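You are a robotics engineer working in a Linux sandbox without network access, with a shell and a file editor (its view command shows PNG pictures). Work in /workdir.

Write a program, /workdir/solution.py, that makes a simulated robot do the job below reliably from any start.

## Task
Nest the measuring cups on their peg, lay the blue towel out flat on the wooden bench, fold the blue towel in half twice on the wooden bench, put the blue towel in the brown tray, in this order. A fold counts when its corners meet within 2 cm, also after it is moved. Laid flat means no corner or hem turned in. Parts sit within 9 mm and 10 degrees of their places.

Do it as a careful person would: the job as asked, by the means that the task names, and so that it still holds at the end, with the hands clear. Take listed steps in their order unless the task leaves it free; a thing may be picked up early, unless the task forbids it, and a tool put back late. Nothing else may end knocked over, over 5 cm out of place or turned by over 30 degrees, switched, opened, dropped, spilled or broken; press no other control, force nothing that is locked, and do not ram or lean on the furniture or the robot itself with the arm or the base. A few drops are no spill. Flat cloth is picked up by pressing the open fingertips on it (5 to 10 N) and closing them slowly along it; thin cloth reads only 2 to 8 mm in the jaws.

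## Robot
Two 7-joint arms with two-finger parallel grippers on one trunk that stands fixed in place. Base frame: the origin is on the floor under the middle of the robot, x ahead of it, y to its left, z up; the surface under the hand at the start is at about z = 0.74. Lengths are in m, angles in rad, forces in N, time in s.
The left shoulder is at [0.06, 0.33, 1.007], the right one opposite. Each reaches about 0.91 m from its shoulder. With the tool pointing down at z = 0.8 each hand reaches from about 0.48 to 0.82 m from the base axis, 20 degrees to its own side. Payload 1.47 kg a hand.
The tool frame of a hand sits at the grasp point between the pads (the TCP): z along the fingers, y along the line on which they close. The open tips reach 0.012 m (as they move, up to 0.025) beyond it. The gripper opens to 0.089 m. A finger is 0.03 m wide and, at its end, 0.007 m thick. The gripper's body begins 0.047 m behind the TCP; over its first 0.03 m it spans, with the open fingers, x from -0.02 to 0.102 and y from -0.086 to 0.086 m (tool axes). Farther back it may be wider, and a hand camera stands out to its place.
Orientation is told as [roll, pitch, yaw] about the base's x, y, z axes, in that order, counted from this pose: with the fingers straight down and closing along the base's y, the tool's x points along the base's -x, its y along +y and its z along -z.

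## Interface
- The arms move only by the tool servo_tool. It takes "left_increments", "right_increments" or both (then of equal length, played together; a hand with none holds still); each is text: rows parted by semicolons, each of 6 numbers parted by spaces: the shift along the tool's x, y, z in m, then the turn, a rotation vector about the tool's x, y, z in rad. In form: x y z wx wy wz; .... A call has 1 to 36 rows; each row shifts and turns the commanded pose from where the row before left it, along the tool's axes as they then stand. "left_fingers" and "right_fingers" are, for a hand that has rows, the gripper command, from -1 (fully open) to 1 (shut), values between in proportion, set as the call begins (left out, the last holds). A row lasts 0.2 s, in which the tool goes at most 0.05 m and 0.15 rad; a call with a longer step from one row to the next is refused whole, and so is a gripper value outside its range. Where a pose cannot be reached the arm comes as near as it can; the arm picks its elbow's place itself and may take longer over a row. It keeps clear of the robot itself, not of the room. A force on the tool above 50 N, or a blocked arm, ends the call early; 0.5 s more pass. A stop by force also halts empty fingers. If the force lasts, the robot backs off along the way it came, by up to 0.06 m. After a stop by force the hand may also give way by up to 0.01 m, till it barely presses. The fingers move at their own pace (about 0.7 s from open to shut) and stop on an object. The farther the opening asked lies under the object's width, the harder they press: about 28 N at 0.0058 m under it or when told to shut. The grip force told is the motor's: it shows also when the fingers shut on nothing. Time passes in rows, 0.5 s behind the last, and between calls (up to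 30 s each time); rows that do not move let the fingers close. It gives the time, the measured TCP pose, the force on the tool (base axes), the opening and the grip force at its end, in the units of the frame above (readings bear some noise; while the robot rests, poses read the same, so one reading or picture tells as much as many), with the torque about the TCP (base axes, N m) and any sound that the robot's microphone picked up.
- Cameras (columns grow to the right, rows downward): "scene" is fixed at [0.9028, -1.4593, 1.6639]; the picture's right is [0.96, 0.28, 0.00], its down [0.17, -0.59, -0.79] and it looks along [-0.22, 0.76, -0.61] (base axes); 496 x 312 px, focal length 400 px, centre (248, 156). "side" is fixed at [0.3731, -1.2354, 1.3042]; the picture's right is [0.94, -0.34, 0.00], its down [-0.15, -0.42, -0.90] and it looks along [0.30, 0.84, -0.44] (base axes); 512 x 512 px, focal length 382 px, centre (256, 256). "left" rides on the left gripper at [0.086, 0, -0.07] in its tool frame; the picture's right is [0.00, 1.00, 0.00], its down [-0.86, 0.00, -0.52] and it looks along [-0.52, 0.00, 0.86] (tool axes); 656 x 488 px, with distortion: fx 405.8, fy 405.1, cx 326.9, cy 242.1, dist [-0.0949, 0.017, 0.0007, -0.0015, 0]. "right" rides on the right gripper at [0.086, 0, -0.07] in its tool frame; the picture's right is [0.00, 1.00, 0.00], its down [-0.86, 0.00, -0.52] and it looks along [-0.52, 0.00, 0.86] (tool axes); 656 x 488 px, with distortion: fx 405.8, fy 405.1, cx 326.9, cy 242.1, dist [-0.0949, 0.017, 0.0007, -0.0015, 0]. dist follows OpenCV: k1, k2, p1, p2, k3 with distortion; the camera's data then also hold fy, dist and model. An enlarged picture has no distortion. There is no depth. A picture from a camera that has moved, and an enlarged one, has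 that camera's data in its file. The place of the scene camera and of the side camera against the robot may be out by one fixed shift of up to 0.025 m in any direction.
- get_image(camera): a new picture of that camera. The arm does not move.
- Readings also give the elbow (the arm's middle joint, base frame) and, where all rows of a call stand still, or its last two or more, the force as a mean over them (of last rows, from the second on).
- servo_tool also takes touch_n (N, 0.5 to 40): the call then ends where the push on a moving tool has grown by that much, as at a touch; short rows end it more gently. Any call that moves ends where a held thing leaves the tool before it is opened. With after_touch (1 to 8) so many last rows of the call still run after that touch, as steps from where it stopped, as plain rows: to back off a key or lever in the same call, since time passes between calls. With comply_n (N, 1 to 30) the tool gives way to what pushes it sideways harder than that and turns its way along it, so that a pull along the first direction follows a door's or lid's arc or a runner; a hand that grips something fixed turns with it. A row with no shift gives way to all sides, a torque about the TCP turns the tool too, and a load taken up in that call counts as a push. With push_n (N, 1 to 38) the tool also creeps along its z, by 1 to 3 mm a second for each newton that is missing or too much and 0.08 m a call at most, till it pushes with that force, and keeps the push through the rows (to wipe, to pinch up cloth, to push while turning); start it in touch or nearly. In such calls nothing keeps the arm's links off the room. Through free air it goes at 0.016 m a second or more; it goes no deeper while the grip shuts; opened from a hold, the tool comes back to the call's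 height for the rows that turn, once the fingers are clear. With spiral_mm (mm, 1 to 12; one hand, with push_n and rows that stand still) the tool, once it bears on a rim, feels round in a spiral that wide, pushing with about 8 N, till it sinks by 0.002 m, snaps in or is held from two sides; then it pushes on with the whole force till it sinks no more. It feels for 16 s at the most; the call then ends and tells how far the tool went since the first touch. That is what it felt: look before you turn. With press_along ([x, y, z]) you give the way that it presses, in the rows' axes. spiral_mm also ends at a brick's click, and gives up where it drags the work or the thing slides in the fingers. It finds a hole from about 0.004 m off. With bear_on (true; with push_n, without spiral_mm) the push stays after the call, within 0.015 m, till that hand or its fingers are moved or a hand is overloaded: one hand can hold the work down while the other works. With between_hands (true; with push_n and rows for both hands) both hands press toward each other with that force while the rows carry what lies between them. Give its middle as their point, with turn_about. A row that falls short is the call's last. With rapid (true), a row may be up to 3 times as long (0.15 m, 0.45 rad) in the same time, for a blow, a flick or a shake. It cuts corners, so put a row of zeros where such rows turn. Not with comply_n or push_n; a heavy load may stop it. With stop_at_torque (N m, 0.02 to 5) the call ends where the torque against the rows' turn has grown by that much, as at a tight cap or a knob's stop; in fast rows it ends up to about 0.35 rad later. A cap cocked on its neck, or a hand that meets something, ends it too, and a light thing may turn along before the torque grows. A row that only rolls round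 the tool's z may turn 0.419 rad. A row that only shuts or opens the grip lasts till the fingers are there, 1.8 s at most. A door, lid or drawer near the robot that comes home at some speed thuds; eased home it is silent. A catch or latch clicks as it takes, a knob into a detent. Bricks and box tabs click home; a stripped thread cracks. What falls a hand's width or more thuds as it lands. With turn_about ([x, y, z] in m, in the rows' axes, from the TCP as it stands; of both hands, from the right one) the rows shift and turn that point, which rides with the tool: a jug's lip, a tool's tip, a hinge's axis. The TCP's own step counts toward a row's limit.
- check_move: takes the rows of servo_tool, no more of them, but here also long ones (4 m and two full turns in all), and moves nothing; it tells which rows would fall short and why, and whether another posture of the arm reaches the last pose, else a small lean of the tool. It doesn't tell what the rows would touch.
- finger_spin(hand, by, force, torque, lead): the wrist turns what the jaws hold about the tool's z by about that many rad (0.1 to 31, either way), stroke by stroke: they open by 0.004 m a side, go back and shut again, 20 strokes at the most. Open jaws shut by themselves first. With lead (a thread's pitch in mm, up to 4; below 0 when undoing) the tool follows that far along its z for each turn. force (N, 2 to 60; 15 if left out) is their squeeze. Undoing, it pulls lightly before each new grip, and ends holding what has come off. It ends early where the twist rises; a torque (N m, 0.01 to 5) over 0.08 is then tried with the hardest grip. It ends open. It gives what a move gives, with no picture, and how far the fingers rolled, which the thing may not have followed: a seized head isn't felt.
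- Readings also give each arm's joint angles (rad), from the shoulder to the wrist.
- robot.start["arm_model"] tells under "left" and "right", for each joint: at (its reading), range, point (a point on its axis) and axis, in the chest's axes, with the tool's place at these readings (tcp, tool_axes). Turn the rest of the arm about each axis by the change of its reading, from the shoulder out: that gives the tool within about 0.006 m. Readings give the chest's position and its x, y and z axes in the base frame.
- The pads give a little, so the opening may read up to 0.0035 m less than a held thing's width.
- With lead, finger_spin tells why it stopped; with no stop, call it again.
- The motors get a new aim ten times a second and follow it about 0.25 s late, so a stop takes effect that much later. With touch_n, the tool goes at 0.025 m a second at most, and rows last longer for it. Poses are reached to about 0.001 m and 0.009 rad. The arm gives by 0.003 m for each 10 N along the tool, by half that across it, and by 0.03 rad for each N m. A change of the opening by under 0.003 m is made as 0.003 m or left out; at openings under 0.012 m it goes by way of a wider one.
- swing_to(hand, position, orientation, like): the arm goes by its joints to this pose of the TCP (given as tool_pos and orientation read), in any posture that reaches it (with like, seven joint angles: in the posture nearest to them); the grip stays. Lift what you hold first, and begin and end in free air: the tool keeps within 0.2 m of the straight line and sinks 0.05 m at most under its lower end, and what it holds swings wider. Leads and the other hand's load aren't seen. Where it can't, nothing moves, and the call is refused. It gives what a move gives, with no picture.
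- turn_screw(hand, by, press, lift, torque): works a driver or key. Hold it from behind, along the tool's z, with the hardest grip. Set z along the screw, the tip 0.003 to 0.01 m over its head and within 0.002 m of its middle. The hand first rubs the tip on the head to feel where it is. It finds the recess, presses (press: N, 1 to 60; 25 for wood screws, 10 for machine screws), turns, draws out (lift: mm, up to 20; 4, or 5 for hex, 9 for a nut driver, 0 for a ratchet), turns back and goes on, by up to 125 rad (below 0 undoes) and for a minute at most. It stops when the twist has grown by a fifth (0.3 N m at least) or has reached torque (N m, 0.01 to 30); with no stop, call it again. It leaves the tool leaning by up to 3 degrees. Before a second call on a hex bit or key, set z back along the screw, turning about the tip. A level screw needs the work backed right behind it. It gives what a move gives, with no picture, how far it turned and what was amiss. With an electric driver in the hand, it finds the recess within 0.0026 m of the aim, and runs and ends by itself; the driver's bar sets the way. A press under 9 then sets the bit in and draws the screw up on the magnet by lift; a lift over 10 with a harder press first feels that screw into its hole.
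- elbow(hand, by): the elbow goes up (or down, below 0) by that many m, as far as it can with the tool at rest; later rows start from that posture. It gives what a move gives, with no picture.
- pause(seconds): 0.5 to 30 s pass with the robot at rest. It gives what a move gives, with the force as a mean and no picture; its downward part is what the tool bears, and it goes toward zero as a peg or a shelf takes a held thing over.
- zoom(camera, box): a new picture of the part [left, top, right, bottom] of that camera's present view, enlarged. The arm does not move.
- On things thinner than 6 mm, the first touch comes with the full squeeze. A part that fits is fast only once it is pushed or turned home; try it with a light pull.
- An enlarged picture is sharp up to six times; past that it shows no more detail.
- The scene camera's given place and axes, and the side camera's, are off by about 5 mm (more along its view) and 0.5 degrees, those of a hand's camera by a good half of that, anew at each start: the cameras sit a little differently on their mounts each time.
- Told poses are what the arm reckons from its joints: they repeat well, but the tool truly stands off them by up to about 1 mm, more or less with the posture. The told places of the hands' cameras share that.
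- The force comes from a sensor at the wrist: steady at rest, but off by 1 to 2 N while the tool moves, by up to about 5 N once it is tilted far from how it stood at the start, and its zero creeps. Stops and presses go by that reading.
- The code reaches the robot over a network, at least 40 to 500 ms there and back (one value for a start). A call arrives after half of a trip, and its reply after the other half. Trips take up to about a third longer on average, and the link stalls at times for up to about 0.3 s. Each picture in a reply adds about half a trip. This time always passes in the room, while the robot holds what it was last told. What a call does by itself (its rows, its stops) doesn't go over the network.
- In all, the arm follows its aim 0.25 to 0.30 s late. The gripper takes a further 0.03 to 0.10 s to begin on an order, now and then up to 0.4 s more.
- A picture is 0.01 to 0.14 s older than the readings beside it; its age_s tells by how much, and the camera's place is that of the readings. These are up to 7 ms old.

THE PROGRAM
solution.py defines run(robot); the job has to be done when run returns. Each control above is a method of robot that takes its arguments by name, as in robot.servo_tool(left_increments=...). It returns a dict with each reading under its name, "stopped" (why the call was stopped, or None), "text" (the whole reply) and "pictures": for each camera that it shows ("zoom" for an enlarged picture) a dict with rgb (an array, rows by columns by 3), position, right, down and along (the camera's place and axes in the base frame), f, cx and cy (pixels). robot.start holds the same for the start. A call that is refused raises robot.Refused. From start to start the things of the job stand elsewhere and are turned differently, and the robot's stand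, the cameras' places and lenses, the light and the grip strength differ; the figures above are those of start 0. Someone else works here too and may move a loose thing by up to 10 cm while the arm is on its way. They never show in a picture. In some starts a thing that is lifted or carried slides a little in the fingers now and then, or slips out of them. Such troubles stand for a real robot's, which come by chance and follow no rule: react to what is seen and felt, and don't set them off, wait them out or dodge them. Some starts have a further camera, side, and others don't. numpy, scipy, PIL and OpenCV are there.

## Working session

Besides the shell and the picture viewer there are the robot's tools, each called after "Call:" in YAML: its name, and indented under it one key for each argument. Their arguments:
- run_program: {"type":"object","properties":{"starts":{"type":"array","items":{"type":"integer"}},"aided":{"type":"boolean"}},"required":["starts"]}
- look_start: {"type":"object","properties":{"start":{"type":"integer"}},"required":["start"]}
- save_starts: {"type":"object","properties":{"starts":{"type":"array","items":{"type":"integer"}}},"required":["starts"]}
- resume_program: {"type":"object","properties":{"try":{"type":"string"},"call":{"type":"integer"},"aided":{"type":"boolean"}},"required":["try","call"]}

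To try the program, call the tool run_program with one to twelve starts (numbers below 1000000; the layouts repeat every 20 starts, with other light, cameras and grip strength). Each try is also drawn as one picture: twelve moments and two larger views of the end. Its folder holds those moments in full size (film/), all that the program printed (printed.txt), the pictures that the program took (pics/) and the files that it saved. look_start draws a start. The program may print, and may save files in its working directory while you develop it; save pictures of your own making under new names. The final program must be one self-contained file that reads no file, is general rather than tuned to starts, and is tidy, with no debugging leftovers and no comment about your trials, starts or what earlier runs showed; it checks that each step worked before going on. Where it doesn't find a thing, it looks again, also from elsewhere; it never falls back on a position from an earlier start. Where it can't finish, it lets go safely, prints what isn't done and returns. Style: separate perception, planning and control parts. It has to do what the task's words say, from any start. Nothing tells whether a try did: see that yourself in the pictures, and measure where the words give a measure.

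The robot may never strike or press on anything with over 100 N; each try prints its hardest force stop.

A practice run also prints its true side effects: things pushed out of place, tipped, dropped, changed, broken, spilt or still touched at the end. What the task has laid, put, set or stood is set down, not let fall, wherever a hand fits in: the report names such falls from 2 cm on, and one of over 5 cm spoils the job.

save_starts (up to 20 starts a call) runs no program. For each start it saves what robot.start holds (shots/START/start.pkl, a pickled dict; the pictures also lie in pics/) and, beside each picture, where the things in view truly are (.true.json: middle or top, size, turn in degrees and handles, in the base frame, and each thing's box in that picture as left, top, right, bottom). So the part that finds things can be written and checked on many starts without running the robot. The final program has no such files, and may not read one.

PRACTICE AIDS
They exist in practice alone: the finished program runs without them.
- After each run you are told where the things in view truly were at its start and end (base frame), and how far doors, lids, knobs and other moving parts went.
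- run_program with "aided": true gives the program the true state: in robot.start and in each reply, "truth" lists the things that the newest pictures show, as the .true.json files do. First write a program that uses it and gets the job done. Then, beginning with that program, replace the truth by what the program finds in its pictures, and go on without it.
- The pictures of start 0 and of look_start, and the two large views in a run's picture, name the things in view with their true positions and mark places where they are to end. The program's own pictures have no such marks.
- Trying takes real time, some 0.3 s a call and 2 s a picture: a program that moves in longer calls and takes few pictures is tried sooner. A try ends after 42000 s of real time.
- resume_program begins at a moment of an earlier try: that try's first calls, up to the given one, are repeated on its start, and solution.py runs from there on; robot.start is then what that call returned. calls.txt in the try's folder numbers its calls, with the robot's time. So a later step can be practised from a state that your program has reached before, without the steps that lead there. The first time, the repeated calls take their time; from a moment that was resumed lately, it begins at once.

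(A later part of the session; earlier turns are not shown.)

```bash
cd /workdir && cat src/35_bench.py src/40_plan.py src/50_control.py src/90_run.py dev/dbg.py dev/run_cups.py
```

```text
# ----------------------------------------------------------------------------
# Perception: the bench from above
# ----------------------------------------------------------------------------
BOARD_SIZE, TRAY_SIZE, TRAY_HEIGHT, TRAY_FLOOR = (0.36, 0.23), (0.29, 0.225), 0.035, 0.006


class Grid:
    """A level map of the bench: rows run along x and columns along y."""

    def __init__(self, step, low=(0.1, -0.8), high=(1.1, 0.75)):
        self.step, self.low = step, np.array(low)
        self.xy = np.dstack(np.meshgrid(*(np.arange(a, b, step) for a, b in zip(low, high)), indexing="ij"))

    def cells(self, xy):
        """Plane points as (column, row)."""
        return ((np.asarray(xy)[..., :2] - self.low) / self.step)[..., ::-1]

    def points(self, cells):
        return np.asarray(cells, float)[..., ::-1] * self.step + self.low

    def likeness(self, views, z, *colours):
        """For each group of colours, the mean likeness of the cells at this height; then how many views show them."""
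        points = np.dstack([self.xy, np.full(self.xy.shape[:2], z)])
        sums, count = np.zeros((len(colours),) + points.shape[:2], np.float32), np.zeros(points.shape[:2], np.float32)
        for view in views:
            pixels = view.project(points)
            shown = view.shows(pixels) & ((points - view.pose.place) @ view.pose.axes[:, 2] > 0.05)
            sums += [sample(view.likeness(*names), pixels) * shown for names in colours]
            count += shown
        return (*(sums / np.maximum(count, 1)), count)


class Rectangle:
    """A rectangle in the plane: its middle, the heading of its first side, and the lengths of both."""

    def __init__(self, middle, angle, size):
        self.middle, self.angle, self.size = np.array(middle[:2], float), float(angle), np.array(size, float)
        self.axes = np.array([direction(angle), normal(direction(angle))])

    def local(self, points):
        return (np.asarray(points)[..., :2] - self.middle) @ self.axes.T

    def at(self, local):
        return self.middle + np.asarray(local) @ self.axes

    def corners(self):
        return self.at(np.array([[1, 1], [-1, 1], [-1, -1], [1, -1]]) * self.size / 2)

    def gap(self, points):
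        """How far each point lies outside; below zero inside."""
        beyond = np.abs(self.local(points)) - self.size / 2
        return np.linalg.norm(np.maximum(beyond, 0), axis=-1) + np.minimum(beyond.max(-1), 0)


def best_rectangle(grid, worth, size, angles):
    """The rectangle of this size that holds the most worth, and its mean worth."""
    best, side = (None, -np.inf), int(np.hypot(*worth.shape))
    for angle in angles:
        frame = Rectangle(grid.xy.mean((0, 1)), angle, size)
        to_cells = np.c_[frame.axes.T[::-1], grid.cells(frame.at(np.full(2, -side / 2 * grid.step)))]
        turned = cv2.warpAffine(worth, to_cells, (side, side), flags=cv2.INTER_LINEAR | cv2.WARP_INVERSE_MAP)
        _, mean, _, cell = cv2.minMaxLoc(cv2.blur(turned, tuple(int(length / grid.step / 2) * 2 + 1 for length in size)))
        if mean > best[1]:
            best = Rectangle(frame.at((np.array(cell) - side / 2) * grid.step), angle, size), mean
    return best


def find_rectangle(views, colour, z, size):
    """A flat thing of known colour and size on the bench, or None."""
    grid = Grid(0.005)
    own, wood, count = grid.likeness(views, z, (colour,), ("wood",))
    rows = np.flatnonzero((wood > 0.6).sum(1) > 40)
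    on_bench = (grid.xy[..., 0] >= grid.xy[rows[0], 0, 0]) if len(rows) else True
    worth = (np.where(on_bench, own - 0.3 - 0.7 * wood, -1) * (count > 0)).astype(np.float32)
    coarse, _ = best_rectangle(grid, worth, size, np.arange(-np.pi / 2, np.pi / 2, 0.1))
    found, mean = best_rectangle(grid, worth, size, coarse.angle + np.arange(-0.08, 0.09, 0.02))
    return found if mean > 0.08 else None


# ----------------------------------------------------------------------------
# Planning: reach
# ----------------------------------------------------------------------------
class Kinematics:
    """Forward and inverse kinematics of one arm, from the model that the robot tells."""

    def __init__(self, start, hand):
        model = start["arm_model"][hand]
        chest = np.array(start["chest position"])
        self.side = SIDE[hand]
        self.zero = np.array(model["at"])
        self.limits = np.array(model["range"])
        self.points = np.array(model["point"]) + chest
        self.axes = np.array([unit(a) for a in model["axis"]])
        self.tool = Pose(np.array(model["tcp"]) + chest, np.array(model["tool_axes"]).T)
        self.shoulder = self.points[0]

    def forward(self, joints):
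        """The tool's pose, and each joint's place and axis."""
        rot, shift, points, axes = np.eye(3), np.zeros(3), [], []
        for point, axis, angle in zip(self.points, self.axes, joints - self.zero):
            points.append(rot @ point + shift)
            axes.append(rot @ axis)
            step = turn(axis * angle)
            shift = shift + rot @ (point - step @ point)
            rot = rot @ step
        return Pose(shift, rot) * self.tool, np.array(points), np.array(axes)

    def balls(self, joints):
        """The middles of a chain of balls that stands for the arm, from the shoulder to the flange."""
        tool, points, _ = self.forward(joints)
        chain = [points[0], points[2], points[3], points[4], points[6] - 0.09 * tool.axes[:, 2], points[6]]
        return np.concatenate([np.linspace(a, b, int(np.linalg.norm(b - a) / 0.05) + 2)[1:]
                               for a, b in zip(chain[:-1], chain[1:])])

    def solve(self, pose, seed):
        joints = np.array(seed, float)
        for _ in range(30):
            tool, points, joint_axes = self.forward(joints)
            error = pose.offset_from(tool) * [1, 1, 1, 0.3, 0.3, 0.3]
            if np.linalg.norm(error) < 5e-4:
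                return joints
            jacobian = np.r_[np.cross(joint_axes, tool.place - points).T, 0.3 * joint_axes.T]
            step = jacobian.T @ np.linalg.solve(jacobian @ jacobian.T + 1e-4 * np.eye(6), error)
            joints = joints + step * min(1.0, 0.4 / np.abs(step).max())
            joints[:6] = np.clip(joints[:6], self.limits[:6, 0] + 0.05, self.limits[:6, 1] - 0.05)
        return None

    def azimuth(self, place):
        return heading(place[:2] - self.shoulder[:2])

    def posture(self, pose):
        """Joint angles with the elbow up and the last joint unwound, or None out of reach."""
        seed = np.array([-self.side * self.azimuth(pose.apply([0, 0, -0.25])), 0.2, 0.0, 1.8, 0.0, 1.2, 0.0])
        seed[6] = -self.side * heading(self.forward(seed)[0].axes.T @ pose.axes[:, 0])
        joints = self.solve(pose, seed)
        if joints is not None:
            joints[6] = wrap(joints[6])
        return joints

    def strain(self, pose):
        """How awkward a pose is: under 1 is well in reach, infinite is out of it."""
        joints = self.posture(pose)
        if joints is None:
            return np.inf
        return max(abs(joints[6]) / 2.75, (1.5 - joints[3]) / 0.85, (joints[3] - 1.5) / 1.4)

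    def is_twisted(self, joints):
        """Whether the arm has wound itself far from its natural posture."""
        return abs(joints[2]) > 1.2 and abs(joints[1]) > 0.25 or abs(joints[0]) > 2.2

    def route(self, joints, start, goal):
        """Poses along the straight way to a goal, turning the way that keeps the wrist off its stop."""
        def along(share):
            return Pose(start.place + share * (goal.place - start.place),
                        turn(share * swing) @ start.axes @ turn([0, 0, share * roll]))

        cross = np.cross(start.axes[:, 2], goal.axes[:, 2])
        swing = unit(cross) * np.arctan2(np.linalg.norm(cross), start.axes[:, 2] @ goal.axes[:, 2])
        roll = heading((turn(swing) @ start.axes).T @ goal.axes[:, 0])
        wrist = joints[6]
        for natural in filter(lambda found: found is not None, (self.posture(along(share)) for share in np.linspace(0, 1, 5))):
            wrist += wrap(natural[6] - wrist)
        roll -= self.side * (wrap(wrist) - wrist)
        return [along(share) for share in (1 / 3, 2 / 3, 1.0)]


def viewpoint(axes, target, distance):
    """The pose with these axes from which the hand's camera sees a target clear above the fingers."""
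    return Pose(target - distance * axes @ CAMERA.axes @ unit([0, -0.17, 1]) - axes @ CAMERA.place, axes)


def plan_view(model, target, distance, around=0.0, lean=0.0):
    """A viewpoint with the camera turned so far around from the far side, leaning outward as reach demands."""
    azimuth = model.azimuth(target)
    for tried in np.arange(lean, 1.25, 0.1):
        pose = viewpoint(tool_axes(azimuth + np.pi + around, tried * direction(azimuth)), target, distance)
        if model.strain(pose) < 0.95:
            return pose
    return viewpoint(tool_axes(azimuth + np.pi, 0.4 * direction(azimuth)), target, distance)


def rest_pose(hand):
    return Pose([0.36, 0.40 * SIDE[hand], 1.08], tool_axes(np.pi))


# ----------------------------------------------------------------------------
# Control: arms and cameras
# ----------------------------------------------------------------------------
class Arms:
    """Moves the hands along paths given in the base frame.

    Rows count from the commanded pose, which is not told; aim is its estimate from the rows sent and the poses read.
    """

    ROW_SHIFT, ROW_TURN, ROWS = 0.048, 0.145, 36

    def __init__(self, robot):
        self.robot = robot
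        self.state = robot.start
        self.model = {hand: Kinematics(robot.start, hand) for hand in HANDS}
        self.aim = {hand: self.pose(hand) for hand in HANDS}

    def pose(self, hand):
        axes = Rotation.from_euler("xyz", self.state[hand + "_orientation"]).as_matrix() @ FINGERS_DOWN
        return Pose(self.state[hand + "_tool_pos"], axes)

    def place(self, hand):
        return np.array(self.state[hand + "_tool_pos"])

    def joints(self, hand):
        return np.array(self.state[hand + "_joint angles"])

    def force(self, hand):
        return np.array(self.state[hand + "_contact_force"])

    def opening(self, hand):
        return self.state[hand + "_opening"]

    def is_at(self, hand, pose):
        return self.pose(hand).distance_to(pose) < 0.006 and self.pose(hand).angle_to(pose) < 0.035

    def _servo(self, rows, openings, options):
        arguments = dict(options)
        for hand, hand_rows in rows.items():
            arguments[hand + "_increments"] = "; ".join(" ".join(f"{v:.6f}" for v in row) for row in hand_rows)
            if hand in openings:
                arguments[hand + "_fingers"] = float(np.clip(1 - 2 * openings[hand] / FULL_OPENING, -1, 1))
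        self.state = self.robot.servo_tool(**arguments)
        for hand, hand_rows in rows.items():
            for row in hand_rows:
                self.aim[hand] = self.aim[hand] * Pose(row[:3], turn(row[3:]))
            diverted = self.state["stopped"] or "push_n" in options or hand + " hand out of reach" in self.state["text"]
            log('      resid', self.pose(hand).offset_from(self.aim[hand]) * 1000)
            on_course = not diverted and self.is_at(hand, self.aim[hand])
            self.aim[hand] = self.aim[hand].toward(self.pose(hand), 0.6 if on_course else 1.0)
        return not self.state["stopped"]

    def follow(self, paths, speed=0.24, openings=None, **options):
        """Runs the hands together through their lists of poses; False if the robot stopped early."""
        poses = {hand: self.aim[hand] for hand in paths}
        rows = {hand: [] for hand in paths}
        row_shift, row_turn = min(0.2 * speed, self.ROW_SHIFT), min(0.03 + speed, self.ROW_TURN)
        for goals in zip(*paths.values()):
            legs = {hand: (goal.place - poses[hand].place, turn_vector(poses[hand].axes.T @ goal.axes))
                    for hand, goal in zip(paths, goals)}
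            count = max(max(np.linalg.norm(shift) / row_shift, np.linalg.norm(twist) / row_turn)
                        for shift, twist in legs.values())
            count = max(1, int(np.ceil(count - 1e-6)))
            for (hand, (shift, twist)), goal in zip(legs.items(), goals):
                for k in range(count):
                    axes = poses[hand].axes @ turn(twist * k / count)
                    rows[hand].append(np.r_[axes.T @ shift, twist] / count)
                poses[hand] = goal
        total = len(next(iter(rows.values())))
        return all(self._servo({hand: r[first:first + self.ROWS] for hand, r in rows.items()}, openings or {}, options)
                   for first in range(0, total, self.ROWS))

    def move(self, hand, pose, opening=None, **options):
        """A straight move of one hand."""
        return self.follow({hand: [pose]}, openings=None if opening is None else {hand: opening}, **options)

    def shift(self, shifts, **options):
        """Shifts each hand by its vector, keeping its axes."""
        return self.follow({hand: [self.aim[hand].moved(by)] for hand, by in shifts.items()}, **options)

    def grip(self, openings, rows=1, **options):
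        """Sets the fingers while the hands stand still."""
        return self._servo({hand: [np.zeros(6)] * rows for hand in openings}, openings, options)

    def pause(self, seconds):
        self.state = self.robot.pause(seconds=seconds)

    def travel(self, goals, openings=None, speed=0.24):
        """Takes the hands through free air to their poses; True if all arrive."""
        paths = {hand: self.model[hand].route(self.joints(hand), self.aim[hand], goal) for hand, goal in goals.items()}
        self.follow(paths, speed=speed, openings=openings)
        return all(self.is_at(hand, goal) for hand, goal in goals.items())

    def untwist(self, hand):
        """Lifts an empty hand well clear and lets the arm swing back into its natural posture."""
        model = self.model[hand]
        azimuth = model.azimuth(self.place(hand))
        pose = Pose(at_height(model.shoulder[:2] + 0.45 * direction(azimuth), 1.05), tool_axes(azimuth + np.pi))
        self.shift({hand: max(0.97 - self.place(hand)[2], 0.0) * UP})
        try:
            self.state = self.robot.swing_to(hand=hand, position=pose.place.tolist(), like=model.posture(pose).tolist(),
                                             orientation=[0.0, 0.0, float(wrap(azimuth + np.pi))])
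        except self.robot.Refused:
            return
        self.aim[hand] = self.pose(hand)

    def reach(self, goals, openings=None):
        """Takes empty hands through free air to their poses, untwisting an arm where that is needed."""
        for again in (False, True):
            for hand, goal in goals.items():
                if not self.is_at(hand, goal) and (again or self.model[hand].is_twisted(self.joints(hand))):
                    self.untwist(hand)
            if self.travel(goals, openings):
                return True
        return False


class Eyes:
    """Takes pictures with the hands' cameras and keeps what is known about each camera."""

    def __init__(self, arms):
        self.arms, self.mounts, self.wood = arms, {}, {}
        self.tool_in_camera = {hand: told_pose(arms.state["pictures"][hand]).inverse() * arms.pose(hand) for hand in HANDS}

    def shoot(self, hand):
        """A raw picture, with the hand's pose and the parts of the robot that may show in it."""
        picture = self.arms.robot.get_image(camera=hand)["pictures"][hand]
        tool, other = told_pose(picture) * self.tool_in_camera[hand], OTHER[hand]
        hiding = [tool.apply(part) for part in finger_parts(self.arms.opening(hand))]
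        hiding += [self.arms.pose(other).apply(part) for part in hand_parts(self.arms.opening(other))]
        balls = self.arms.model[other].balls(self.arms.joints(other))
        hiding += [ball + ARM_RADIUS * BALL for ball in balls]
        ahead = [part for part in hiding if ((part - picture["position"]) @ picture["along"]).min() > 0.01]
        return picture, tool, ahead

    def calibrate(self, hand, shots):
        """Finds a camera's mount and colour cast from shots with open fingers; gives their views."""
        self.mounts[hand] = Mount([shot[0] for shot in shots], [shot[1] for shot in shots])
        self.wood[hand] = np.median([View(picture, hiding=hiding).wood for picture, _, hiding in shots], 0)
        return [self.view(hand, shot) for shot in shots]

    def view(self, hand, shot):
        view = View(shot[0], self.mounts[hand].pose, self.wood[hand], shot[2])
        view.tool = shot[1]
        return view

    def look(self, hand):
        return self.view(hand, self.shoot(hand))


# ----------------------------------------------------------------------------
# The job
# ----------------------------------------------------------------------------
def survey(arms, eyes):
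    """Each hand looks over its half of the bench from three sides, which also calibrates its camera."""
    shots = {hand: [eyes.shoot(hand)] for hand in HANDS}
    for around, lean in ((-1.6, 0.0), (0.0, 0.37), (1.6, 0.0)):
        arms.travel({hand: plan_view(arms.model[hand], np.array([0.53, 0.32 * SIDE[hand], BENCH_Z + 0.03]), 0.5,
                                     around * SIDE[hand], lean) for hand in HANDS})
        for hand in HANDS:
            shots[hand].append(eyes.shoot(hand))
    return {hand: eyes.calibrate(hand, shots[hand])[1:] for hand in HANDS}

# ---- development only ----
import time, os, pickle, builtins
np.set_printoptions(precision=3, suppress=True, linewidth=250)
_log = open('log.txt', 'a')
def log(*a): builtins.print(*a, file=_log, flush=True)
def start_no():
    import re
    m = re.search(r'start(\d+)', os.getcwd()); return int(m.group(1)) if m else 0
class Spy:
    def __init__(s, robot):
        s._r = robot; s.start = robot.start; s.Refused = robot.Refused; s.n = 0; s.truth = robot.start.get('truth'); s.t = 0
    def __getattr__(s, name):
        f = getattr(s._r, name)
        def call(**kw):
            t = time.time(); s.n += 1
            try: r = f(**kw)
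            except s.Refused as e:
                log('#%d %s REFUSED %s' % (s.n, name, str(e)[:200])); raise
            if r.get('truth'): s.truth = r['truth']
            if 'time' in r:
                s.t = r['time']
                hs = [h for h in HANDS if h + '_increments' in kw or kw.get('hand') == h] or HANDS
                opts = {k: v for k, v in kw.items() if 'incr' not in k and k not in ('position', 'orientation', 'like', 'hand')}
                rows = [kw[k].count(';') + 1 for k in kw if 'incr' in k]
                log('#%d t=%.1f w=%.0f %s%s %s' % (s.n, r['time'], time.time() - t, name[:5], rows[:1], ' '.join('%s=%s' % (k[:8], round(v, 2) if isinstance(v, float) else v) for k, v in opts.items())),
                    ' | '.join('%s %s %s F%s op%.4f/%.0f q%s' % (h[0], np.array(r[h + '_tool_pos']), np.round(r[h + '_orientation'], 2), np.array(r[h + '_contact_force']), r[h + '_opening'], r[h + '_gripper_force'], np.round(r[h + '_joint angles'], 1)) for h in hs),
                    (r['stopped'] or '')[:110], r.get('sound', ''))
            else: log('#%d %s %s' % (s.n, name, kw.get('camera', '')))
            return r
        return call
    def thing(s, key):
        for t in s.truth or []:
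            if key in t['name']: return t
    def towel(s, cam='scene'):
        s.get_image(camera=cam); t = s.thing('towel')
        if t: log('   TOWEL open', t.get('lies_open'), 'top', t.get('top_z'), t.get('own_corners'), {k: v for k, v in t.items() if k not in ('name', 'centre', 'corners', 'top_z', 'own_corners', 'lies_open', 'box')})
        return t
def report(r, cup):
    t = r.thing(cup.name + ' measuring') if r.truth else None
    out = 'share %.2f at %s tilt %.1f yaw %.1f' % (cup.share, cup.pose.place * 1000, np.degrees(cup.tilt), np.degrees(heading(cup.pose.axes[:, 0])))
    if t:
        mid = cup.pose.apply([(HANDLE_END - CUP_RADIUS[cup.name]) / 2, 0, (-CUP_HEIGHT + PEG_HEIGHT * (cup.name == 'teal')) / 2])
        out += ' | err %s yaw %.1f truetilt %s' % (np.round((mid - t['centre']) * 1000, 1), np.degrees(wrap(heading(cup.pose.axes[:, 0]) - np.radians(t['yaw'] - 90))), t.get('tilt'))
    return out
def run(robot):
    r = Spy(robot); arms = Arms(r); eyes = Eyes(arms)
    views = survey(arms, eyes)
    job = CupJob(arms, eyes, views['left'])
    for c in job.cups.values(): log('found', c and (c.name, report(r, c)))
    tray = find_rectangle(views['right'], 'brown', BENCH_Z + 0.02, TRAY_SIZE)
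    log('tray', tray and (tray.middle, np.degrees(tray.angle)), r.thing('tray'))
    log('board', job.board and (job.board.middle, np.degrees(job.board.angle)))
    arms.travel({'right': rest_pose('right')})
    ok = job.run()

    log('RESULT', ok, list(job.nested)); print('RESULT', ok)
```

```bash
cd /workdir && cat src/60_cupjob.py && cat dev/exp_common.py dev/exp6.py dev/offline.py dev/cupdata.py dev/t1.py mk.sh show.py tools_sheet.py; ls runs
```

```text
# ----------------------------------------------------------------------------
# Control: the cups
# ----------------------------------------------------------------------------
class CupJob:
    """Finds the cups and sets them one by one into the biggest, their holes over its peg."""

    HAND = "left"
    SEARCH = [(0.7, 0.25), (0.5, 0.1), (0.42, 0.3), (0.55, 0.45)]

    def __init__(self, arms, eyes, views):
        self.arms, self.eyes, self.model = arms, eyes, arms.model[self.HAND]
        found = [cup for cup in (find_cup(name, views) for name in CUP_RADIUS) if cup]
        if found:
            refine_mount(eyes.mounts[self.HAND], views, found)
        self.cups = {name: find_cup(name, views) for name in CUP_RADIUS}
        self.board = find_rectangle(views, "grey", BENCH_Z + BOARD_THICK, BOARD_SIZE)
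        self.nested = {}  # the poses of the cups in the nest, in the frame of the biggest
        self.hold, self.held_parts = None, []

    def run(self):
        """True once all the cups are nested."""
        done = all(any(self.nest(name) for _ in range(6)) for name in INNER_CUPS)
        self.rise()
        return done

    def nest(self, name):
        if not ((self.cups[PEG_CUP] or self.locate(PEG_CUP)) and self.locate(name)):
            return False
        cup = self.cups[name]
        if np.linalg.norm((cup.pose.place - self.cups[PEG_CUP].pose.place)[:2]) < 0.02 and self.check(name):
            return True
        if cup.tilt > LYING:
            self.stand_up(name)
            return False
        if not self.pick(name, handle_holds(name), self.seat(name)):
            return False
        if self.insert(name):
            return self.check(name)
        self.set_down(name)
        return False

    def seat(self, name):
        return seat_of(name, self.cups[PEG_CUP], [Pose(), *self.nested.values()][-1])

    def others(self, name):
        return [cup for cup in self.cups.values() if cup and cup.name != name]

    # Looking

    def rise(self):
        low = CARRY_Z + 0.04 - self.arms.place(self.HAND)[2]
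        if low > 0.002:
            self.arms.shift({self.HAND: low * UP}, speed=0.12)

    def look_from(self, pose):
        self.rise()
        if self.hold:
            self.arms.travel({self.HAND: pose})
        else:
            self.arms.reach({self.HAND: pose}, {self.HAND: FULL_OPENING})
        view = self.eyes.look(self.HAND)
        view.hide([view.tool.apply(part) for part in self.held_parts if self.hold])
        return view

    def close_up(self, cup):
        middle, along = cup.pose.apply([0.025, 0, 0]), heading(cup.pose.axes[:, 0])
        around = min((wrap(along + half - self.model.azimuth(middle)) for half in (0, np.pi)), key=abs)
        return self.look_from(plan_view(self.model, middle, 0.25, around))

    def note(self, cup):
        """Keeps a cup's pose. The nest goes with the biggest cup, whose sightings are averaged while they agree."""
        old, self.cups[cup.name] = self.cups[cup.name], cup
        if cup.name == PEG_CUP:
            if old and old.pose.distance_to(cup.pose) < 0.002 and old.pose.angle_to(cup.pose) < 0.025:
                cup.pose = old.pose.toward(cup.pose, 0.5)
            self.cups.update({name: Cup(name, cup.pose * local) for name, local in self.nested.items()})

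    def refit(self, name, view):
        """Fits a cup where it was last seen; False if the view does not show it there."""
        if name == PEG_CUP:
            cup = fit_peg_cup(self.cups[name].pose, view, [self.cups[inner] for inner in self.nested])
        else:
            cup = fit_cup(name, self.cups[name].pose, [view])
        log('  refit', name, report(self.arms.robot, cup))
        if cup.share > SEEN:
            self.note(cup)
        return cup.share > SEEN

    def search(self, name):
        """Looks for a cup from higher up, first where it was last seen and then all about; the nest by its top cup."""
        top, local = [(name, Pose()), *(self.nested.items() if name == PEG_CUP else [])][-1]
        views = []
        for place in [cup.pose.place for cup in [self.cups[name]] if cup] + self.SEARCH:
            views.append(self.look_from(plan_view(self.model, at_height(place, BENCH_Z), 0.45, lean=0.37)))
            cup = find_cup(top, views[-2:])
            log('  search', top, cup and report(self.arms.robot, cup))
            if cup:
                self.note(Cup(name, cup.pose * local.inverse(), cup.share))
                return True
        return False

    def locate(self, name):
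        """Sees a cup from close by; False if it is nowhere to be found."""
        for _ in range(3):
            if self.cups[name] and self.refit(name, self.close_up(self.cups[name])):
                return True
            if not self.search(name):
                break
        return False

    def see_held(self, name):
        """Finds how the cup now lies in the fingers; gives the view with that cup hidden, or None if it is lost."""
        if not self.holds():
            return None
        view = self.eyes.look(self.HAND)
        tool = view.tool
        cup = fit_cup(name, tool * self.hold.tool.inverse(), [view], (40, 25, 15, 8, 4), NEAR)
        log('  held', name, 'change', (cup.pose.inverse() * tool).offset_from(self.hold.tool) * 1000, report(self.arms.robot, cup))
        if cup.share > SEEN:
            self.hold = Hold(cup.pose.inverse() * tool, self.hold.width)
        self.held_parts = [self.hold.tool.inverse().apply(part) for part in cup_parts(name)]
        view.hide(cup.parts())
        self.cups[name] = Cup(name, Pose(at_height(cup.pose.place, BENCH_Z + CUP_HEIGHT + 0.006), cup.pose.axes))
        return view

    def check(self, name):
        """Looks whether a cup sits in its place in the nest."""
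        view = self.close_up(self.cups[PEG_CUP])
        cup = fit_cup(name, self.seat(name), [view], (5, 3), NEAR, nested=True)
        peg_cup = fit_peg_cup(self.cups[PEG_CUP].pose, view, [cup] + [self.cups[inner] for inner in self.nested])
        log('  check', report(self.arms.robot, peg_cup), '\n       ', report(self.arms.robot, cup), '\n        local', (peg_cup.pose.inverse() * cup.pose).offset_from(Pose()) * 1000, is_seated(cup, peg_cup), peg_shows(view, peg_cup))
        if peg_cup.share < SEEN:
            self.locate(PEG_CUP)
        if peg_cup.share < SEEN or not (is_seated(cup, peg_cup) and peg_shows(view, peg_cup)):
            return False
        self.nested[name] = peg_cup.pose.inverse() * cup.pose
        self.note(peg_cup)
        return True

    # Handling

    def holds(self):
        if self.hold and abs(self.arms.opening(self.HAND) - self.hold.width) > 0.005:
            self.let_go()
        return self.hold is not None

    def let_go(self, by=0.012):
        self.arms.grip({self.HAND: self.hold.width + by})
        self.hold = None

    def stand_up(self, name):
        """Takes a cup that lies on its side across its body and sets it down upright."""
        middle = self.cups[name].pose.apply([0.02, 0, -CUP_HEIGHT / 2])
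        views = [self.look_from(plan_view(self.model, middle, 0.28, around)) for around in (-1.6, 0.0, 1.6)]
        self.cups[name] = fit_cup(name, self.cups[name].pose, views, (16, 12, 8, 5, 3))
        log('  lying', report(self.arms.robot, self.cups[name]))
        if self.pick(name, body_holds(name)):
            self.set_down(name)

    def pick(self, name, holds, goal=None):
        """Takes a cup by the best of these holds and lifts it."""
        hold = plan_hold(self.model, self.cups[name], holds, self.others(name), self.board, goal)
        log('  hold', hold and (hold.tool.place, hold.tool.axes[:, 0], hold.tool.axes[:, 2], self.model.posture(self.cups[name].pose * hold.tool)))
        if hold is None:
            return False
        before = self.cups[name].pose * hold.tool * APPROACH
        if not self.arms.reach({self.HAND: Pose(at_height(before.place, max(before.place[2], CARRY_Z + 0.03)), before.axes)}, {self.HAND: hold.opening}):
            return False
        self.arms.move(self.HAND, before)
        cup = self.cups[name]
        if cup.tilt < LYING:
            cup = fit_cup(name, cup.pose, [self.eyes.look(self.HAND)], (16, 10, 6, 3), NEAR)
        log('  pregrasp', name, report(self.arms.robot, cup))
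        if cup.share < SEEN or cup.pose.distance_to(self.cups[name].pose) > 0.008:
            return False
        tool = cup.pose * hold.tool
        self.arms.follow({self.HAND: [tool * Pose([0, 0, -0.03]), tool]}, speed=0.05, touch_n=4)
        if self.arms.pose(self.HAND).distance_to(tool) > 0.005:
            self.arms.move(self.HAND, before)
            return False
        self.arms.grip({self.HAND: hold.width - 0.008})
        self.hold = hold
        if self.holds():
            self.arms.follow({self.HAND: plan_lift(cup, hold, self.others(name), self.board)}, speed=0.08)
        return self.holds()

    def insert(self, name):
        """Carries the cup in the hand to the nest and lets it go just over its seat."""
        def tool_at(height):
            return self.seat(name) * Pose(height * UP) * self.hold.tool

        clear = CUP_HEIGHT + 0.004
        for _ in range(4):
            view = self.see_held(name)
            if view is None:
                return False
            aim = plan_aim(self.model, view, tool_at(clear), self.cups[PEG_CUP])
            self.arms.travel({self.HAND: aim}, speed=0.2)
            view = self.see_held(name)
            if view is None:
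                return False
            if not self.refit(PEG_CUP, view):
                self.search(PEG_CUP)
                continue
            self.arms.follow({self.HAND: [tool_at(clear + 0.025), tool_at(clear)]}, speed=0.12)
            if self.see_held(name) is None:
                return False
            down = tool_at(release_height(self.hold))
            if self.arms.follow({self.HAND: [tool_at(clear), tool_at(0.025)]}, speed=0.03, touch_n=2.5):
                self.arms.move(self.HAND, down, speed=0.03, touch_n=2.5)
            if self.holds() and self.arms.pose(self.HAND).distance_to(down) > 0.005:
                self.arms.shift({self.HAND: 0.06 * UP}, speed=0.08)
                continue
            if self.hold:
                self.let_go()
            self.cups[name] = Cup(name, self.seat(name))
            return True
        return False

    def set_down(self, name):
        """Stands the cup in the hand, if there is one, on a free part of the board."""
        if self.see_held(name) is None:
            return
        pose = self.board and plan_set_down(self.model, name, self.hold, self.others(name), self.board)
        tool = pose * self.hold.tool if pose else self.arms.pose(self.HAND).moved(-0.1 * UP)
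        self.arms.shift({self.HAND: 0.04 * UP})
        self.arms.travel({self.HAND: tool.moved(0.11 * UP)}, speed=0.2)
        self.arms.follow({self.HAND: [tool.moved(0.02 * UP), tool.moved(-0.002 * UP)]}, touch_n=2)
        if self.holds():
            self.cups[name] = Cup(name, self.arms.pose(self.HAND) * self.hold.tool.inverse())
            self.let_go(SLACK_OPENING)
            self.arms.move(self.HAND, self.arms.pose(self.HAND) * Pose([0, 0, -0.06]), speed=0.08)
CAM_TILT=0.545
def look_pose(hand, xy, height=0.5):
    """camera straight down over xy"""
    az=heading(np.array(xy)-[0.06,0.33*SIDE[hand]])
    R=tool_axes(az+np.pi, CAM_TILT*direction(az))
    return at_height(xy,BENCH_Z+height)-R@np.array([0.086,0,-0.07]), R
def park(hand):
    return np.array([0.36,0.40*SIDE[hand],1.08]), tool_axes(np.pi)
def best_yaw(a,hand,p,yaw,lean=(0,0)):
    return min([yaw,yaw+np.pi],key=lambda y:a.model[hand].strain(p,tool_axes(y,lean)))
def pinch(a,specs,opening=0.05,push=6,rows=6):
    """specs hand->(xy,closing heading)"""
    G={}
    for h,(xy,cl) in specs.items():
        G[h]=(at_height(xy,0.86),tool_axes(best_yaw(a,h,at_height(xy,0.78),cl-np.pi/2)))
    a.travel(G,openings={h:opening for h in G})
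    a.follow({h:[(at_height(G[h][0],0.773),G[h][1])] for h in G})
    for h in G: a.move(h,at_height(G[h][0],0.755),G[h][1],touch_n=3)
    a.grip({h:0 for h in G},rows=rows,push_n=push)
def gap_y(r):
    b=r.thing('board'); t=r.thing('tray'); return (b['centre'][1]+t['top'][1])/2
def corners(r,cam='scene'):
    for c in (cam,'side','left','right'):
        t=r.towel(c)
        if t: return np.array(t['own_corners']), np.array(t['centre'])
def yaw_of(a,h): return heading(-a.axes(h)[:2,0])
def lean_for(h,p):
    v=np.array(p[:2])-[0.06,0.33*SIDE[h]]; u=unit(v); d=np.linalg.norm(v)
    for t in np.arange(0,1.3,0.05):
        w=np.array([d-0.15*np.sin(t)-0.0,p[2]+0.15*np.cos(t)-1.007])
        w=w+0.097*np.array([-np.sin(t),np.cos(t)])-0.076*np.array([np.cos(t),np.sin(t)])
        if np.linalg.norm(w)<0.59: break
    return t*u
def pose(h,p,yaw): return (np.array(p,float),tool_axes(yaw,lean_for(h,p)))
def stretch(a,limit=0.53):
    d=a.place('left')-a.place('right'); s=np.linalg.norm(d); u=d/s
    a.shift({'left':u*(limit-s)/2,'right':-u*(limit-s)/2},speed=0.025,touch_n=2.0)
    a.pause(0.5)
    d=a.place('left')-a.place('right'); s=np.linalg.norm(d); log('SPAN',s,a.force('left'),a.force('right'))
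    return s
def release(a,hands):
    a.grip({h:0.05 for h in hands})
    a.shift({h:0.15*UP for h in hands})
def top_look(r,a,yc):
    a.travel({'right':park('right'),'left':look_pose('left',(0.5,yc))},openings={'left':0.089,'right':0.089})
    return corners(r,'left')
def inset(k,ctr,by=0.015):
    d=unit((ctr-k)[:2]); return (k[:2]+by*d,heading(d))
def run(robot):
    r = Spy(robot); a = Arms(r); h='left'
    def show(tag, goal): log('   ', tag, np.round(a.pose(h).offset_from(goal)*1000,1), a.state['left_elbow'], a.state['text'][:0])
    for p in ((0.45,0.3,0.95),(0.74,0.24,0.9)):
        g=Pose(p,tool_axes(np.pi)); a.travel({h:g}); show('travel',g); a.pause(0.5); show('+0.5',g); a.pause(0.5); show('+1',g)
        g=a.pose(h).moved(-0.04*UP); a.move(h,g); show('1 row',g); a.pause(0.5); show('+0.5',g); a.pause(0.5); show('+1',g)
        g=a.pose(h).moved(0.04*UP); a.follow({h:[g,g]}); show('1+1 row',g); a.pause(0.5); show('+0.5',g)
        g=a.pose(h).moved(-0.04*UP); a.follow({h:[g,g,g]}); show('1+2 row',g); a.pause(0.5); show('+0.5',g)
    g0=a.pose(h); a.shift({h:np.array([0.15,0,0])}); show('too far',g0); log(a.state['text'][:700])
    a.pause(0.5); g=a.pose(h).moved([-0.15,0,0]); a.move(h,g); show('back',g); a.pause(0.5); show('+0.5',g)
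    g=a.pose(h).moved([0.04,0,0]); a.move(h,g); a.pause(0.5); g=a.pose(h).moved([0.03,0,0]); a.move(h,g);a.pause(0.5)
    g=Pose((0.72,0.24,0.9),tool_axes(np.pi)); a.travel({h:g})
    for yaw in (1.0,np.pi,-1.0,np.pi):
        g=Pose((0.72,0.24,0.9),tool_axes(yaw)); a.travel({h:g}); show('roll',g)
    g=Pose((0.72,0.24,0.9),tool_axes(0.7)); a.travel({h:g}); show('roll',g)
    a.state=r.elbow(hand=h,by=0.2); show('elbow',g); log(a.state['text'][:300])
    g=Pose((0.4,0.1,0.9),tool_axes(2.0)); a.travel({h:g}); show('near',g)
    a.state=r.elbow(hand=h,by=0.2); show('elbow',g)
    g=Pose((0.5,0.1,0.8),tool_axes(2.0)); a.travel({h:g}); g=g.moved(-0.06*UP); a.move(h,g,touch_n=3); log(a.state['text'][:500]); a.pause(0.5)
    g=a.pose(h).moved(0.05*UP); a.move(h,g); a.pause(0.5); show('after touch',g)
    log(r.start['arm_model']['left']['range'])
import sys; sys.path.insert(0,"/workdir")
from tools_sheet import sheet
import json, glob, pickle
np.set_printoptions(precision=3, suppress=True, linewidth=200)
def load_pic(f):
    d=json.load(open(f[:-4]+'.json')); d['rgb']=cv2.imread(f)[:,:,::-1].copy(); return d
def ortho(v,x0=0.2,x1=0.9,y0=-0.5,y1=0.25,res=0.001,z=0.741):
    X,Y=np.meshgrid(np.arange(x0,x1,res),np.arange(y0,y1,res),indexing='ij')
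    uv=v.project(np.stack([X,Y,np.full_like(X,z)],-1)).astype(np.float32)
    return cv2.remap(v.rgb,uv[...,0],uv[...,1],cv2.INTER_CUBIC)
for f in ('src/00_head.py','src/20_vision.py','src/30_cups.py','dev/offline.py'): exec(open('/workdir/'+f).read())
import time
N=('teal','yellow','pink','orange','white')
STARTS=[1,3,4,6,9,10,11,14,15,16,18,19]
def true_pose(t,n):
    hd=np.radians(t['yaw']-90); R=turn([0,0,hd]); c=np.array(t['centre'])-R[:,0]*(0.1035-CUP_RADIUS[n])/2; c[2]=t['foot_top_z'][0]+0.04
    return Pose(c,R)
def mkview(p,mount,wood=None,opening=FULL_OPENING):
    tool=told_pose(p)*CAMERA.inverse(); return View(p,mount,wood,[tool.apply(x) for x in finger_parts(opening)])
def run_views(s,run='009'):
    F=sorted(glob.glob(f'/workdir/runs/{run}_start{s}/pics/*_left.png')); P=[load_pic(f) for f in F]
    st=pickle.load(open(f'/workdir/shots/{s}/start.pkl','rb')); tool=Pose(st['left_tool_pos'],Rotation.from_euler('xyz',st['left_orientation']).as_matrix()@FINGERS_DOWN)
    d=told_pose(P[0]).inverse()*tool; Q=[P[0]]+P[2:5]
    mount=Mount(Q,[told_pose(p)*d for p in Q]); V=[mkview(p,mount.pose) for p in P[2:5]]; wood=np.median([v.wood for v in V],0)
    return [mkview(p,mount.pose,wood) for p in P[2:]],pickle.load(open(f'/workdir/runs/{run}_start{s}/T.pkl','rb')),mount
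def draw(view,cups,sc=1):
    im=np.ascontiguousarray(view.rgb[...,::-1].astype(np.uint8)); im[view.free==0]//=2; im[view.free==0,2]+=60
    im=cv2.resize(im,None,fx=sc,fy=sc,interpolation=cv2.INTER_CUBIC)
    for c in cups:
        if c is None: continue
        g=sight_cup(view,c.name,c.pose,1.5,True); pts,px,w=g.points,g.pixels,g.weights
        for q,x,ww in zip(view.project(c.pose.apply(pts)),px,w): cv2.circle(im,tuple(((q+0.5)*sc).astype(int)),1,(0,255,0) if ww>0.3 and np.linalg.norm(q-x)<1 else (0,0,255),-1)
    return im
exec(open('/workdir/dev/cupdata.py').read()); exec(open('/workdir/src/35_bench.py').read())
ims=[]
for f in ('006_start7/pics/053_left.png','006_start7/pics/033_left.png','006_start0/pics/032_left.png','006_start5/pics/032_left.png'):
    v=mkview(load_pic('/workdir/runs/'+f),Pose())
    g=Grid(0.001,(0.22,-0.4),(0.85,0.2)); px=v.project(np.dstack([g.xy,np.full(g.xy.shape[:2],0.742)]))
    im=sample(v.rgb,px)[...,::-1].astype(np.uint8).copy()
    for k in range(0,630,50): cv2.line(im,(0,k),(8,k),(0,0,255)); cv2.line(im,(k,0),(k,8),(0,0,255))
    ims.append(im)
cv2.imwrite('/workdir/tmp/a.png',np.vstack([np.hstack(ims[:2]),np.hstack(ims[2:])]))
#!/bin/bash
cd /workdir; cat "$@" > solution.py; python3 -m py_compile solution.py && date
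import sys,glob
from tools_sheet import *
# usage: show.py run cam idx cols scale [starts...]
run,cams,idx,cols,scale=sys.argv[1:6]
ims=[];lab=[]
for d in sorted(glob.glob(f'runs/{run}_*'),key=lambda d:int(''.join(c for c in d.split('start')[-1].split('_')[0] if c.isdigit()) or 0)):
    if sys.argv[6:] and d.split('start')[-1] not in sys.argv[6:]: continue
    for cam in cams.split(','):
        F=sorted(glob.glob(f'{d}/pics/*_{cam}.png')) if not cam.startswith('.') else sorted(glob.glob(f'{d}/{cam[1:]}'))
        sel=eval(f'F[{idx}]') if F else []
        for f in ([sel] if isinstance(sel,str) else sel): ims.append(cv2.imread(f)); lab.append(d.split('start')[-1]+' '+f.split('/')[-1][:-4])
sheet(ims,int(cols),'tmp/a.png',float(scale),lab)
import sys, cv2, numpy as np
def sheet(ims, cols, out, scale=1.0, labels=None):
    ims=[cv2.resize(i,None,fx=scale,fy=scale,interpolation=cv2.INTER_AREA if scale<1 else cv2.INTER_CUBIC) for i in ims]
    h=max(i.shape[0] for i in ims); w=max(i.shape[1] for i in ims)
    rows=(len(ims)+cols-1)//cols
    S=np.zeros((rows*h,cols*w,3),np.uint8)
    for k,i in enumerate(ims):
        r,c=divmod(k,cols); S[r*h:r*h+i.shape[0],c*w:c*w+i.shape[1]]=i
        if labels: cv2.putText(S,str(labels[k]),(c*w+4,r*h+16),cv2.FONT_HERSHEY_SIMPLEX,0.5,(0,255,255),1,cv2.LINE_AA)
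    cv2.imwrite(out,S)
002_start0
003_start0
003_start1
003_start2
003_start3
003_start4
003_start5
004_start0
004_start1
004_start3
005_start0
005_start1
005_start2
005_start5
005_start6
005_start8
006_start0
006_start12
006_start2
006_start5
006_start6
006_start7
007_start1
008_start0
008_start9
009_start1
009_start10
009_start11
009_start14
009_start15
009_start16
009_start18
009_start19
009_start3
009_start4
009_start6
009_start9
010_start0
010_start1
010_start10
011_start0
011_start10
011_start2
011_start3
011_start5
011_start9
012_start0
013_start10
013_start11
013_start12
013_start4
013_start6
013_start7
013_start8
013_start9
014_start10
014_start13
014_start14
014_start15
014_start17
014_start19
014_start4
014_start7
```

```bash
cd /workdir && cat shots/0/pics/000_scene.true.json | head -c 3000; ls shots/0 shots/0/pics; ls runs/014_start0 runs/014_start0/film 2>/dev/null | head -40
```

```text
{"time_s": 0.0, "things": [{"name": "teal measuring cup", "centre": [0.438, 0.175, 0.784], "size": [0.104, 0.155, 0.064], "yaw": -91.0, "tilt": 0, "foot_top_z": [0.752, 0.816], "box": [236, 72, 269, 92]}, {"name": "yellow measuring cup", "centre": [0.403, 0.354, 0.772], "size": [0.09, 0.148, 0.04], "yaw": -114.0, "tilt": 0, "foot_top_z": [0.752, 0.792], "box": [244, 58, 269, 75]}, {"name": "pink measuring cup", "centre": [0.585, 0.193, 0.772], "size": [0.076, 0.141, 0.04], "yaw": 179.0, "tilt": 0, "foot_top_z": [0.752, 0.792], "box": [274, 74, 291, 96]}, {"name": "orange measuring cup", "centre": [0.678, 0.066, 0.756], "size": [0.063, 0.135, 0.04], "yaw": 1.0, "tilt": 19, "foot_top_z": [0.714, 0.798], "box": [293, 90, 307, 114]}, {"name": "white measuring cup", "centre": [0.668, 0.331, 0.772], "size": [0.052, 0.129, 0.04], "yaw": 101.0, "tilt": 0, "foot_top_z": [0.752, 0.792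], "box": [294, 68, 321, 80]}, {"name": "blue towel", "centre": [0.412, -0.174, 0.765], "corners": [[0.338, -0.086, 0.75], [0.359, -0.29, 0.742], [0.475, -0.284, 0.747], [0.462, -0.076, 0.77]], "top_z": 0.815, "own_corners": [[0.491, -0.258, 0.741], [0.449, -0.118, 0.76], [0.411, -0.122, 0.815], [0.359, -0.29, 0.742]], "lies_open": 0.22, "box": [197, 105, 245, 145]}, {"name": "wooden bench", "top": [0.665, -0.16, 0.74], "size": [1.18, 0.78], "yaw": -90.0}, {"name": "linen tray", "top": [0.472, -0.551, 0.746], "size": [0.213, 0.278], "yaw": -80.0}, {"name": "cup board", "centre": [0.535, 0.232, 0.746], "size": [0.23, 0.36, 0.012], "yaw": -91.0, "tilt": 0, "foot_top_z": [0.74, 0.752], "box": [232, 69, 317, 103]}]}shots/0:
pics
start.pkl

shots/0/pics:
000_left.json
000_left.png
000_left.true.json
000_right.json
000_right.png
000_right.true.json
000_scene.json
000_scene.png
000_scene.true.json
000_side.json
000_side.png
000_side.true.json
```

View /workdir/start0/pics/000_side.png

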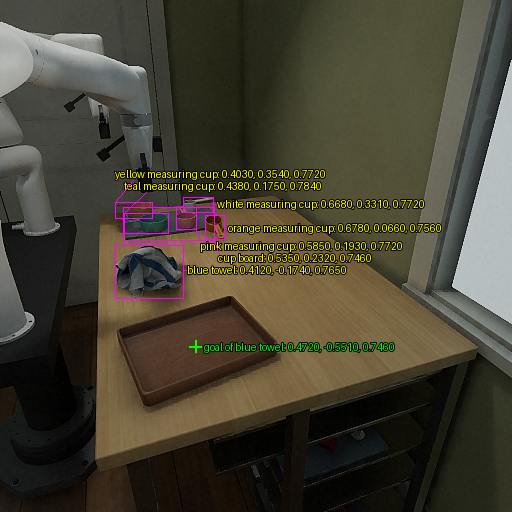

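```bash
cd /workdir && python3 dev/t1.py && ls runs/006_start7 runs/006_start7/pics | head -60; cat dev/exp4.py dev/exp5.py
```

```text
runs/006_start7:
calls.txt
film
film.png
log.txt
pics
printed.txt
solution.py

runs/006_start7/pics:
000_left.json
000_left.png
000_right.json
000_right.png
000_scene.json
000_scene.png
000_side.json
000_side.png
015_left.json
015_left.png
026_side.json
026_side.png
033_left.json
033_left.png
046_side.json
046_side.png
053_left.json
053_left.png
def cam_pose(hand,target,back,yaw=None):
    """camera looks at target from target+back"""
    back=np.array(back,float); al=-unit(back)
    az=heading(np.array(target[:2])-[0.06,0.33*SIDE[hand]])
    best=None
    for y in np.arange(0,2*np.pi,0.1):
        dn=np.array([np.cos(y),np.sin(y),0.0]); dn=unit(dn-al*(dn@al)); rt=np.cross(dn,al)
        C=np.array([rt,dn,al]).T
        K=np.array([[0,1,0],[-0.856,0,-0.517],[-0.517,0,0.856]]).T
        R=C@K.T; p=np.array(target)+back-R@np.array([0.086,0,-0.07])
        sc=A.model[hand].strain(p,R)+ (1+R[2,2])*1.0
        if best is None or sc<best[0]: best=(sc,p,R)
    return best[1],best[2]
def zoom_at(r,cam,pt,half):
    v=View(r.get_image(camera=cam)['pictures'][cam]); u=v.project(pt)
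    r.zoom(camera=cam,box=[int(max(0,u[0]-half)),int(max(0,u[1]-half)),int(min(656,u[0]+half)),int(min(488,u[1]+half))])
def run(robot):
    global A
    r=Spy(robot); a=A=Arms(r); s=start_no()
    a.travel({'right':park('right')})
    T={}
    for c in ('scene','left'):
        r.get_image(camera=c)
        for t in r.truth: T[t['name'].split()[0]]=t
    pickle.dump(T,open('T.pkl','wb'))
    b=np.array(T['cup']['centre'])
    a.travel({'left':cam_pose('left',b,[0,0,0.42])}); r.get_image(camera='left')
    a.travel({'left':cam_pose('left',b,[-0.15,0,0.36])}); r.get_image(camera='left')
    a.travel({'left':cam_pose('left',b,[0.0,-0.2,0.33])}); r.get_image(camera='left')
    for n in ('teal','yellow','pink','orange','white'):
        c=np.array(T[n]['centre']); h=direction(np.radians(T[n]['yaw']-90))
        a.travel({'left':cam_pose('left',c,[0,0,0.25])}); zoom_at(r,'left',c,140)
        sd=normal(h); sd=sd if sd@(c[:2]-[0.06,0.33])<0 else -sd
        a.travel({'left':cam_pose('left',c,[*(0.19*sd),0.19])}); zoom_at(r,'left',c,140)
CAMERA_PLACE=np.array([0.0865,0,-0.0704]); CAMERA_AXES=turn([0,-0.5436,0])@np.array([[0,-1,0],[1,0,0],[0,0,1.0]])
def viewpoint(target,distance,axes):
    return target-distance*(axes@CAMERA_AXES@unit([0,-0.17,1]))-axes@CAMERA_PLACE
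def plan_view(a,hand,target,distance,rel,lean0=0.0):
    az=heading(target[:2]-[0.06,0.33*SIDE[hand]])
    for lean in np.arange(lean0,1.2,0.1):
        R=tool_axes(az+np.pi+rel,lean*direction(az)); p=viewpoint(target,distance,R)
        if a.model[hand].strain(p,R)<0.95: break
    log('lean',lean)
    return p,R
def run(robot):
    r=Spy(robot); a=Arms(r); s=start_no()
    T={}
    for c in ('scene','left'):
        r.get_image(camera=c)
        for t in r.truth: T[t['name'].split()[0]]=t
    pickle.dump(T,open('T.pkl','wb'))
    N=('teal','yellow','pink','orange','white')
    b=np.mean([T[n]['centre'] for n in N],0)
    a.travel({'right':park('right')})
    for rel,l0 in ((-1.6,0),(0,0.37),(1.6,0)):
        a.travel({'left':plan_view(a,'left',b,0.5,rel,l0)}); r.get_image(camera='left')
    for n in N:
        c=np.array(T[n]['centre']); hd=np.radians(T[n]['yaw']-90); az=heading(c[:2]-[0.06,0.33])
        rel=min([wrap(hd-az),wrap(hd-az+np.pi)],key=abs)
        a.travel({'left':plan_view(a,'left',at_height(c,0.79),0.24,rel)}); r.get_image(camera='left')
    a.travel({'left':park('left'),'right':plan_view(a,'right',np.array(T['teal']['centre']),0.3,0,0.8)}); r.get_image(camera='right')
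```

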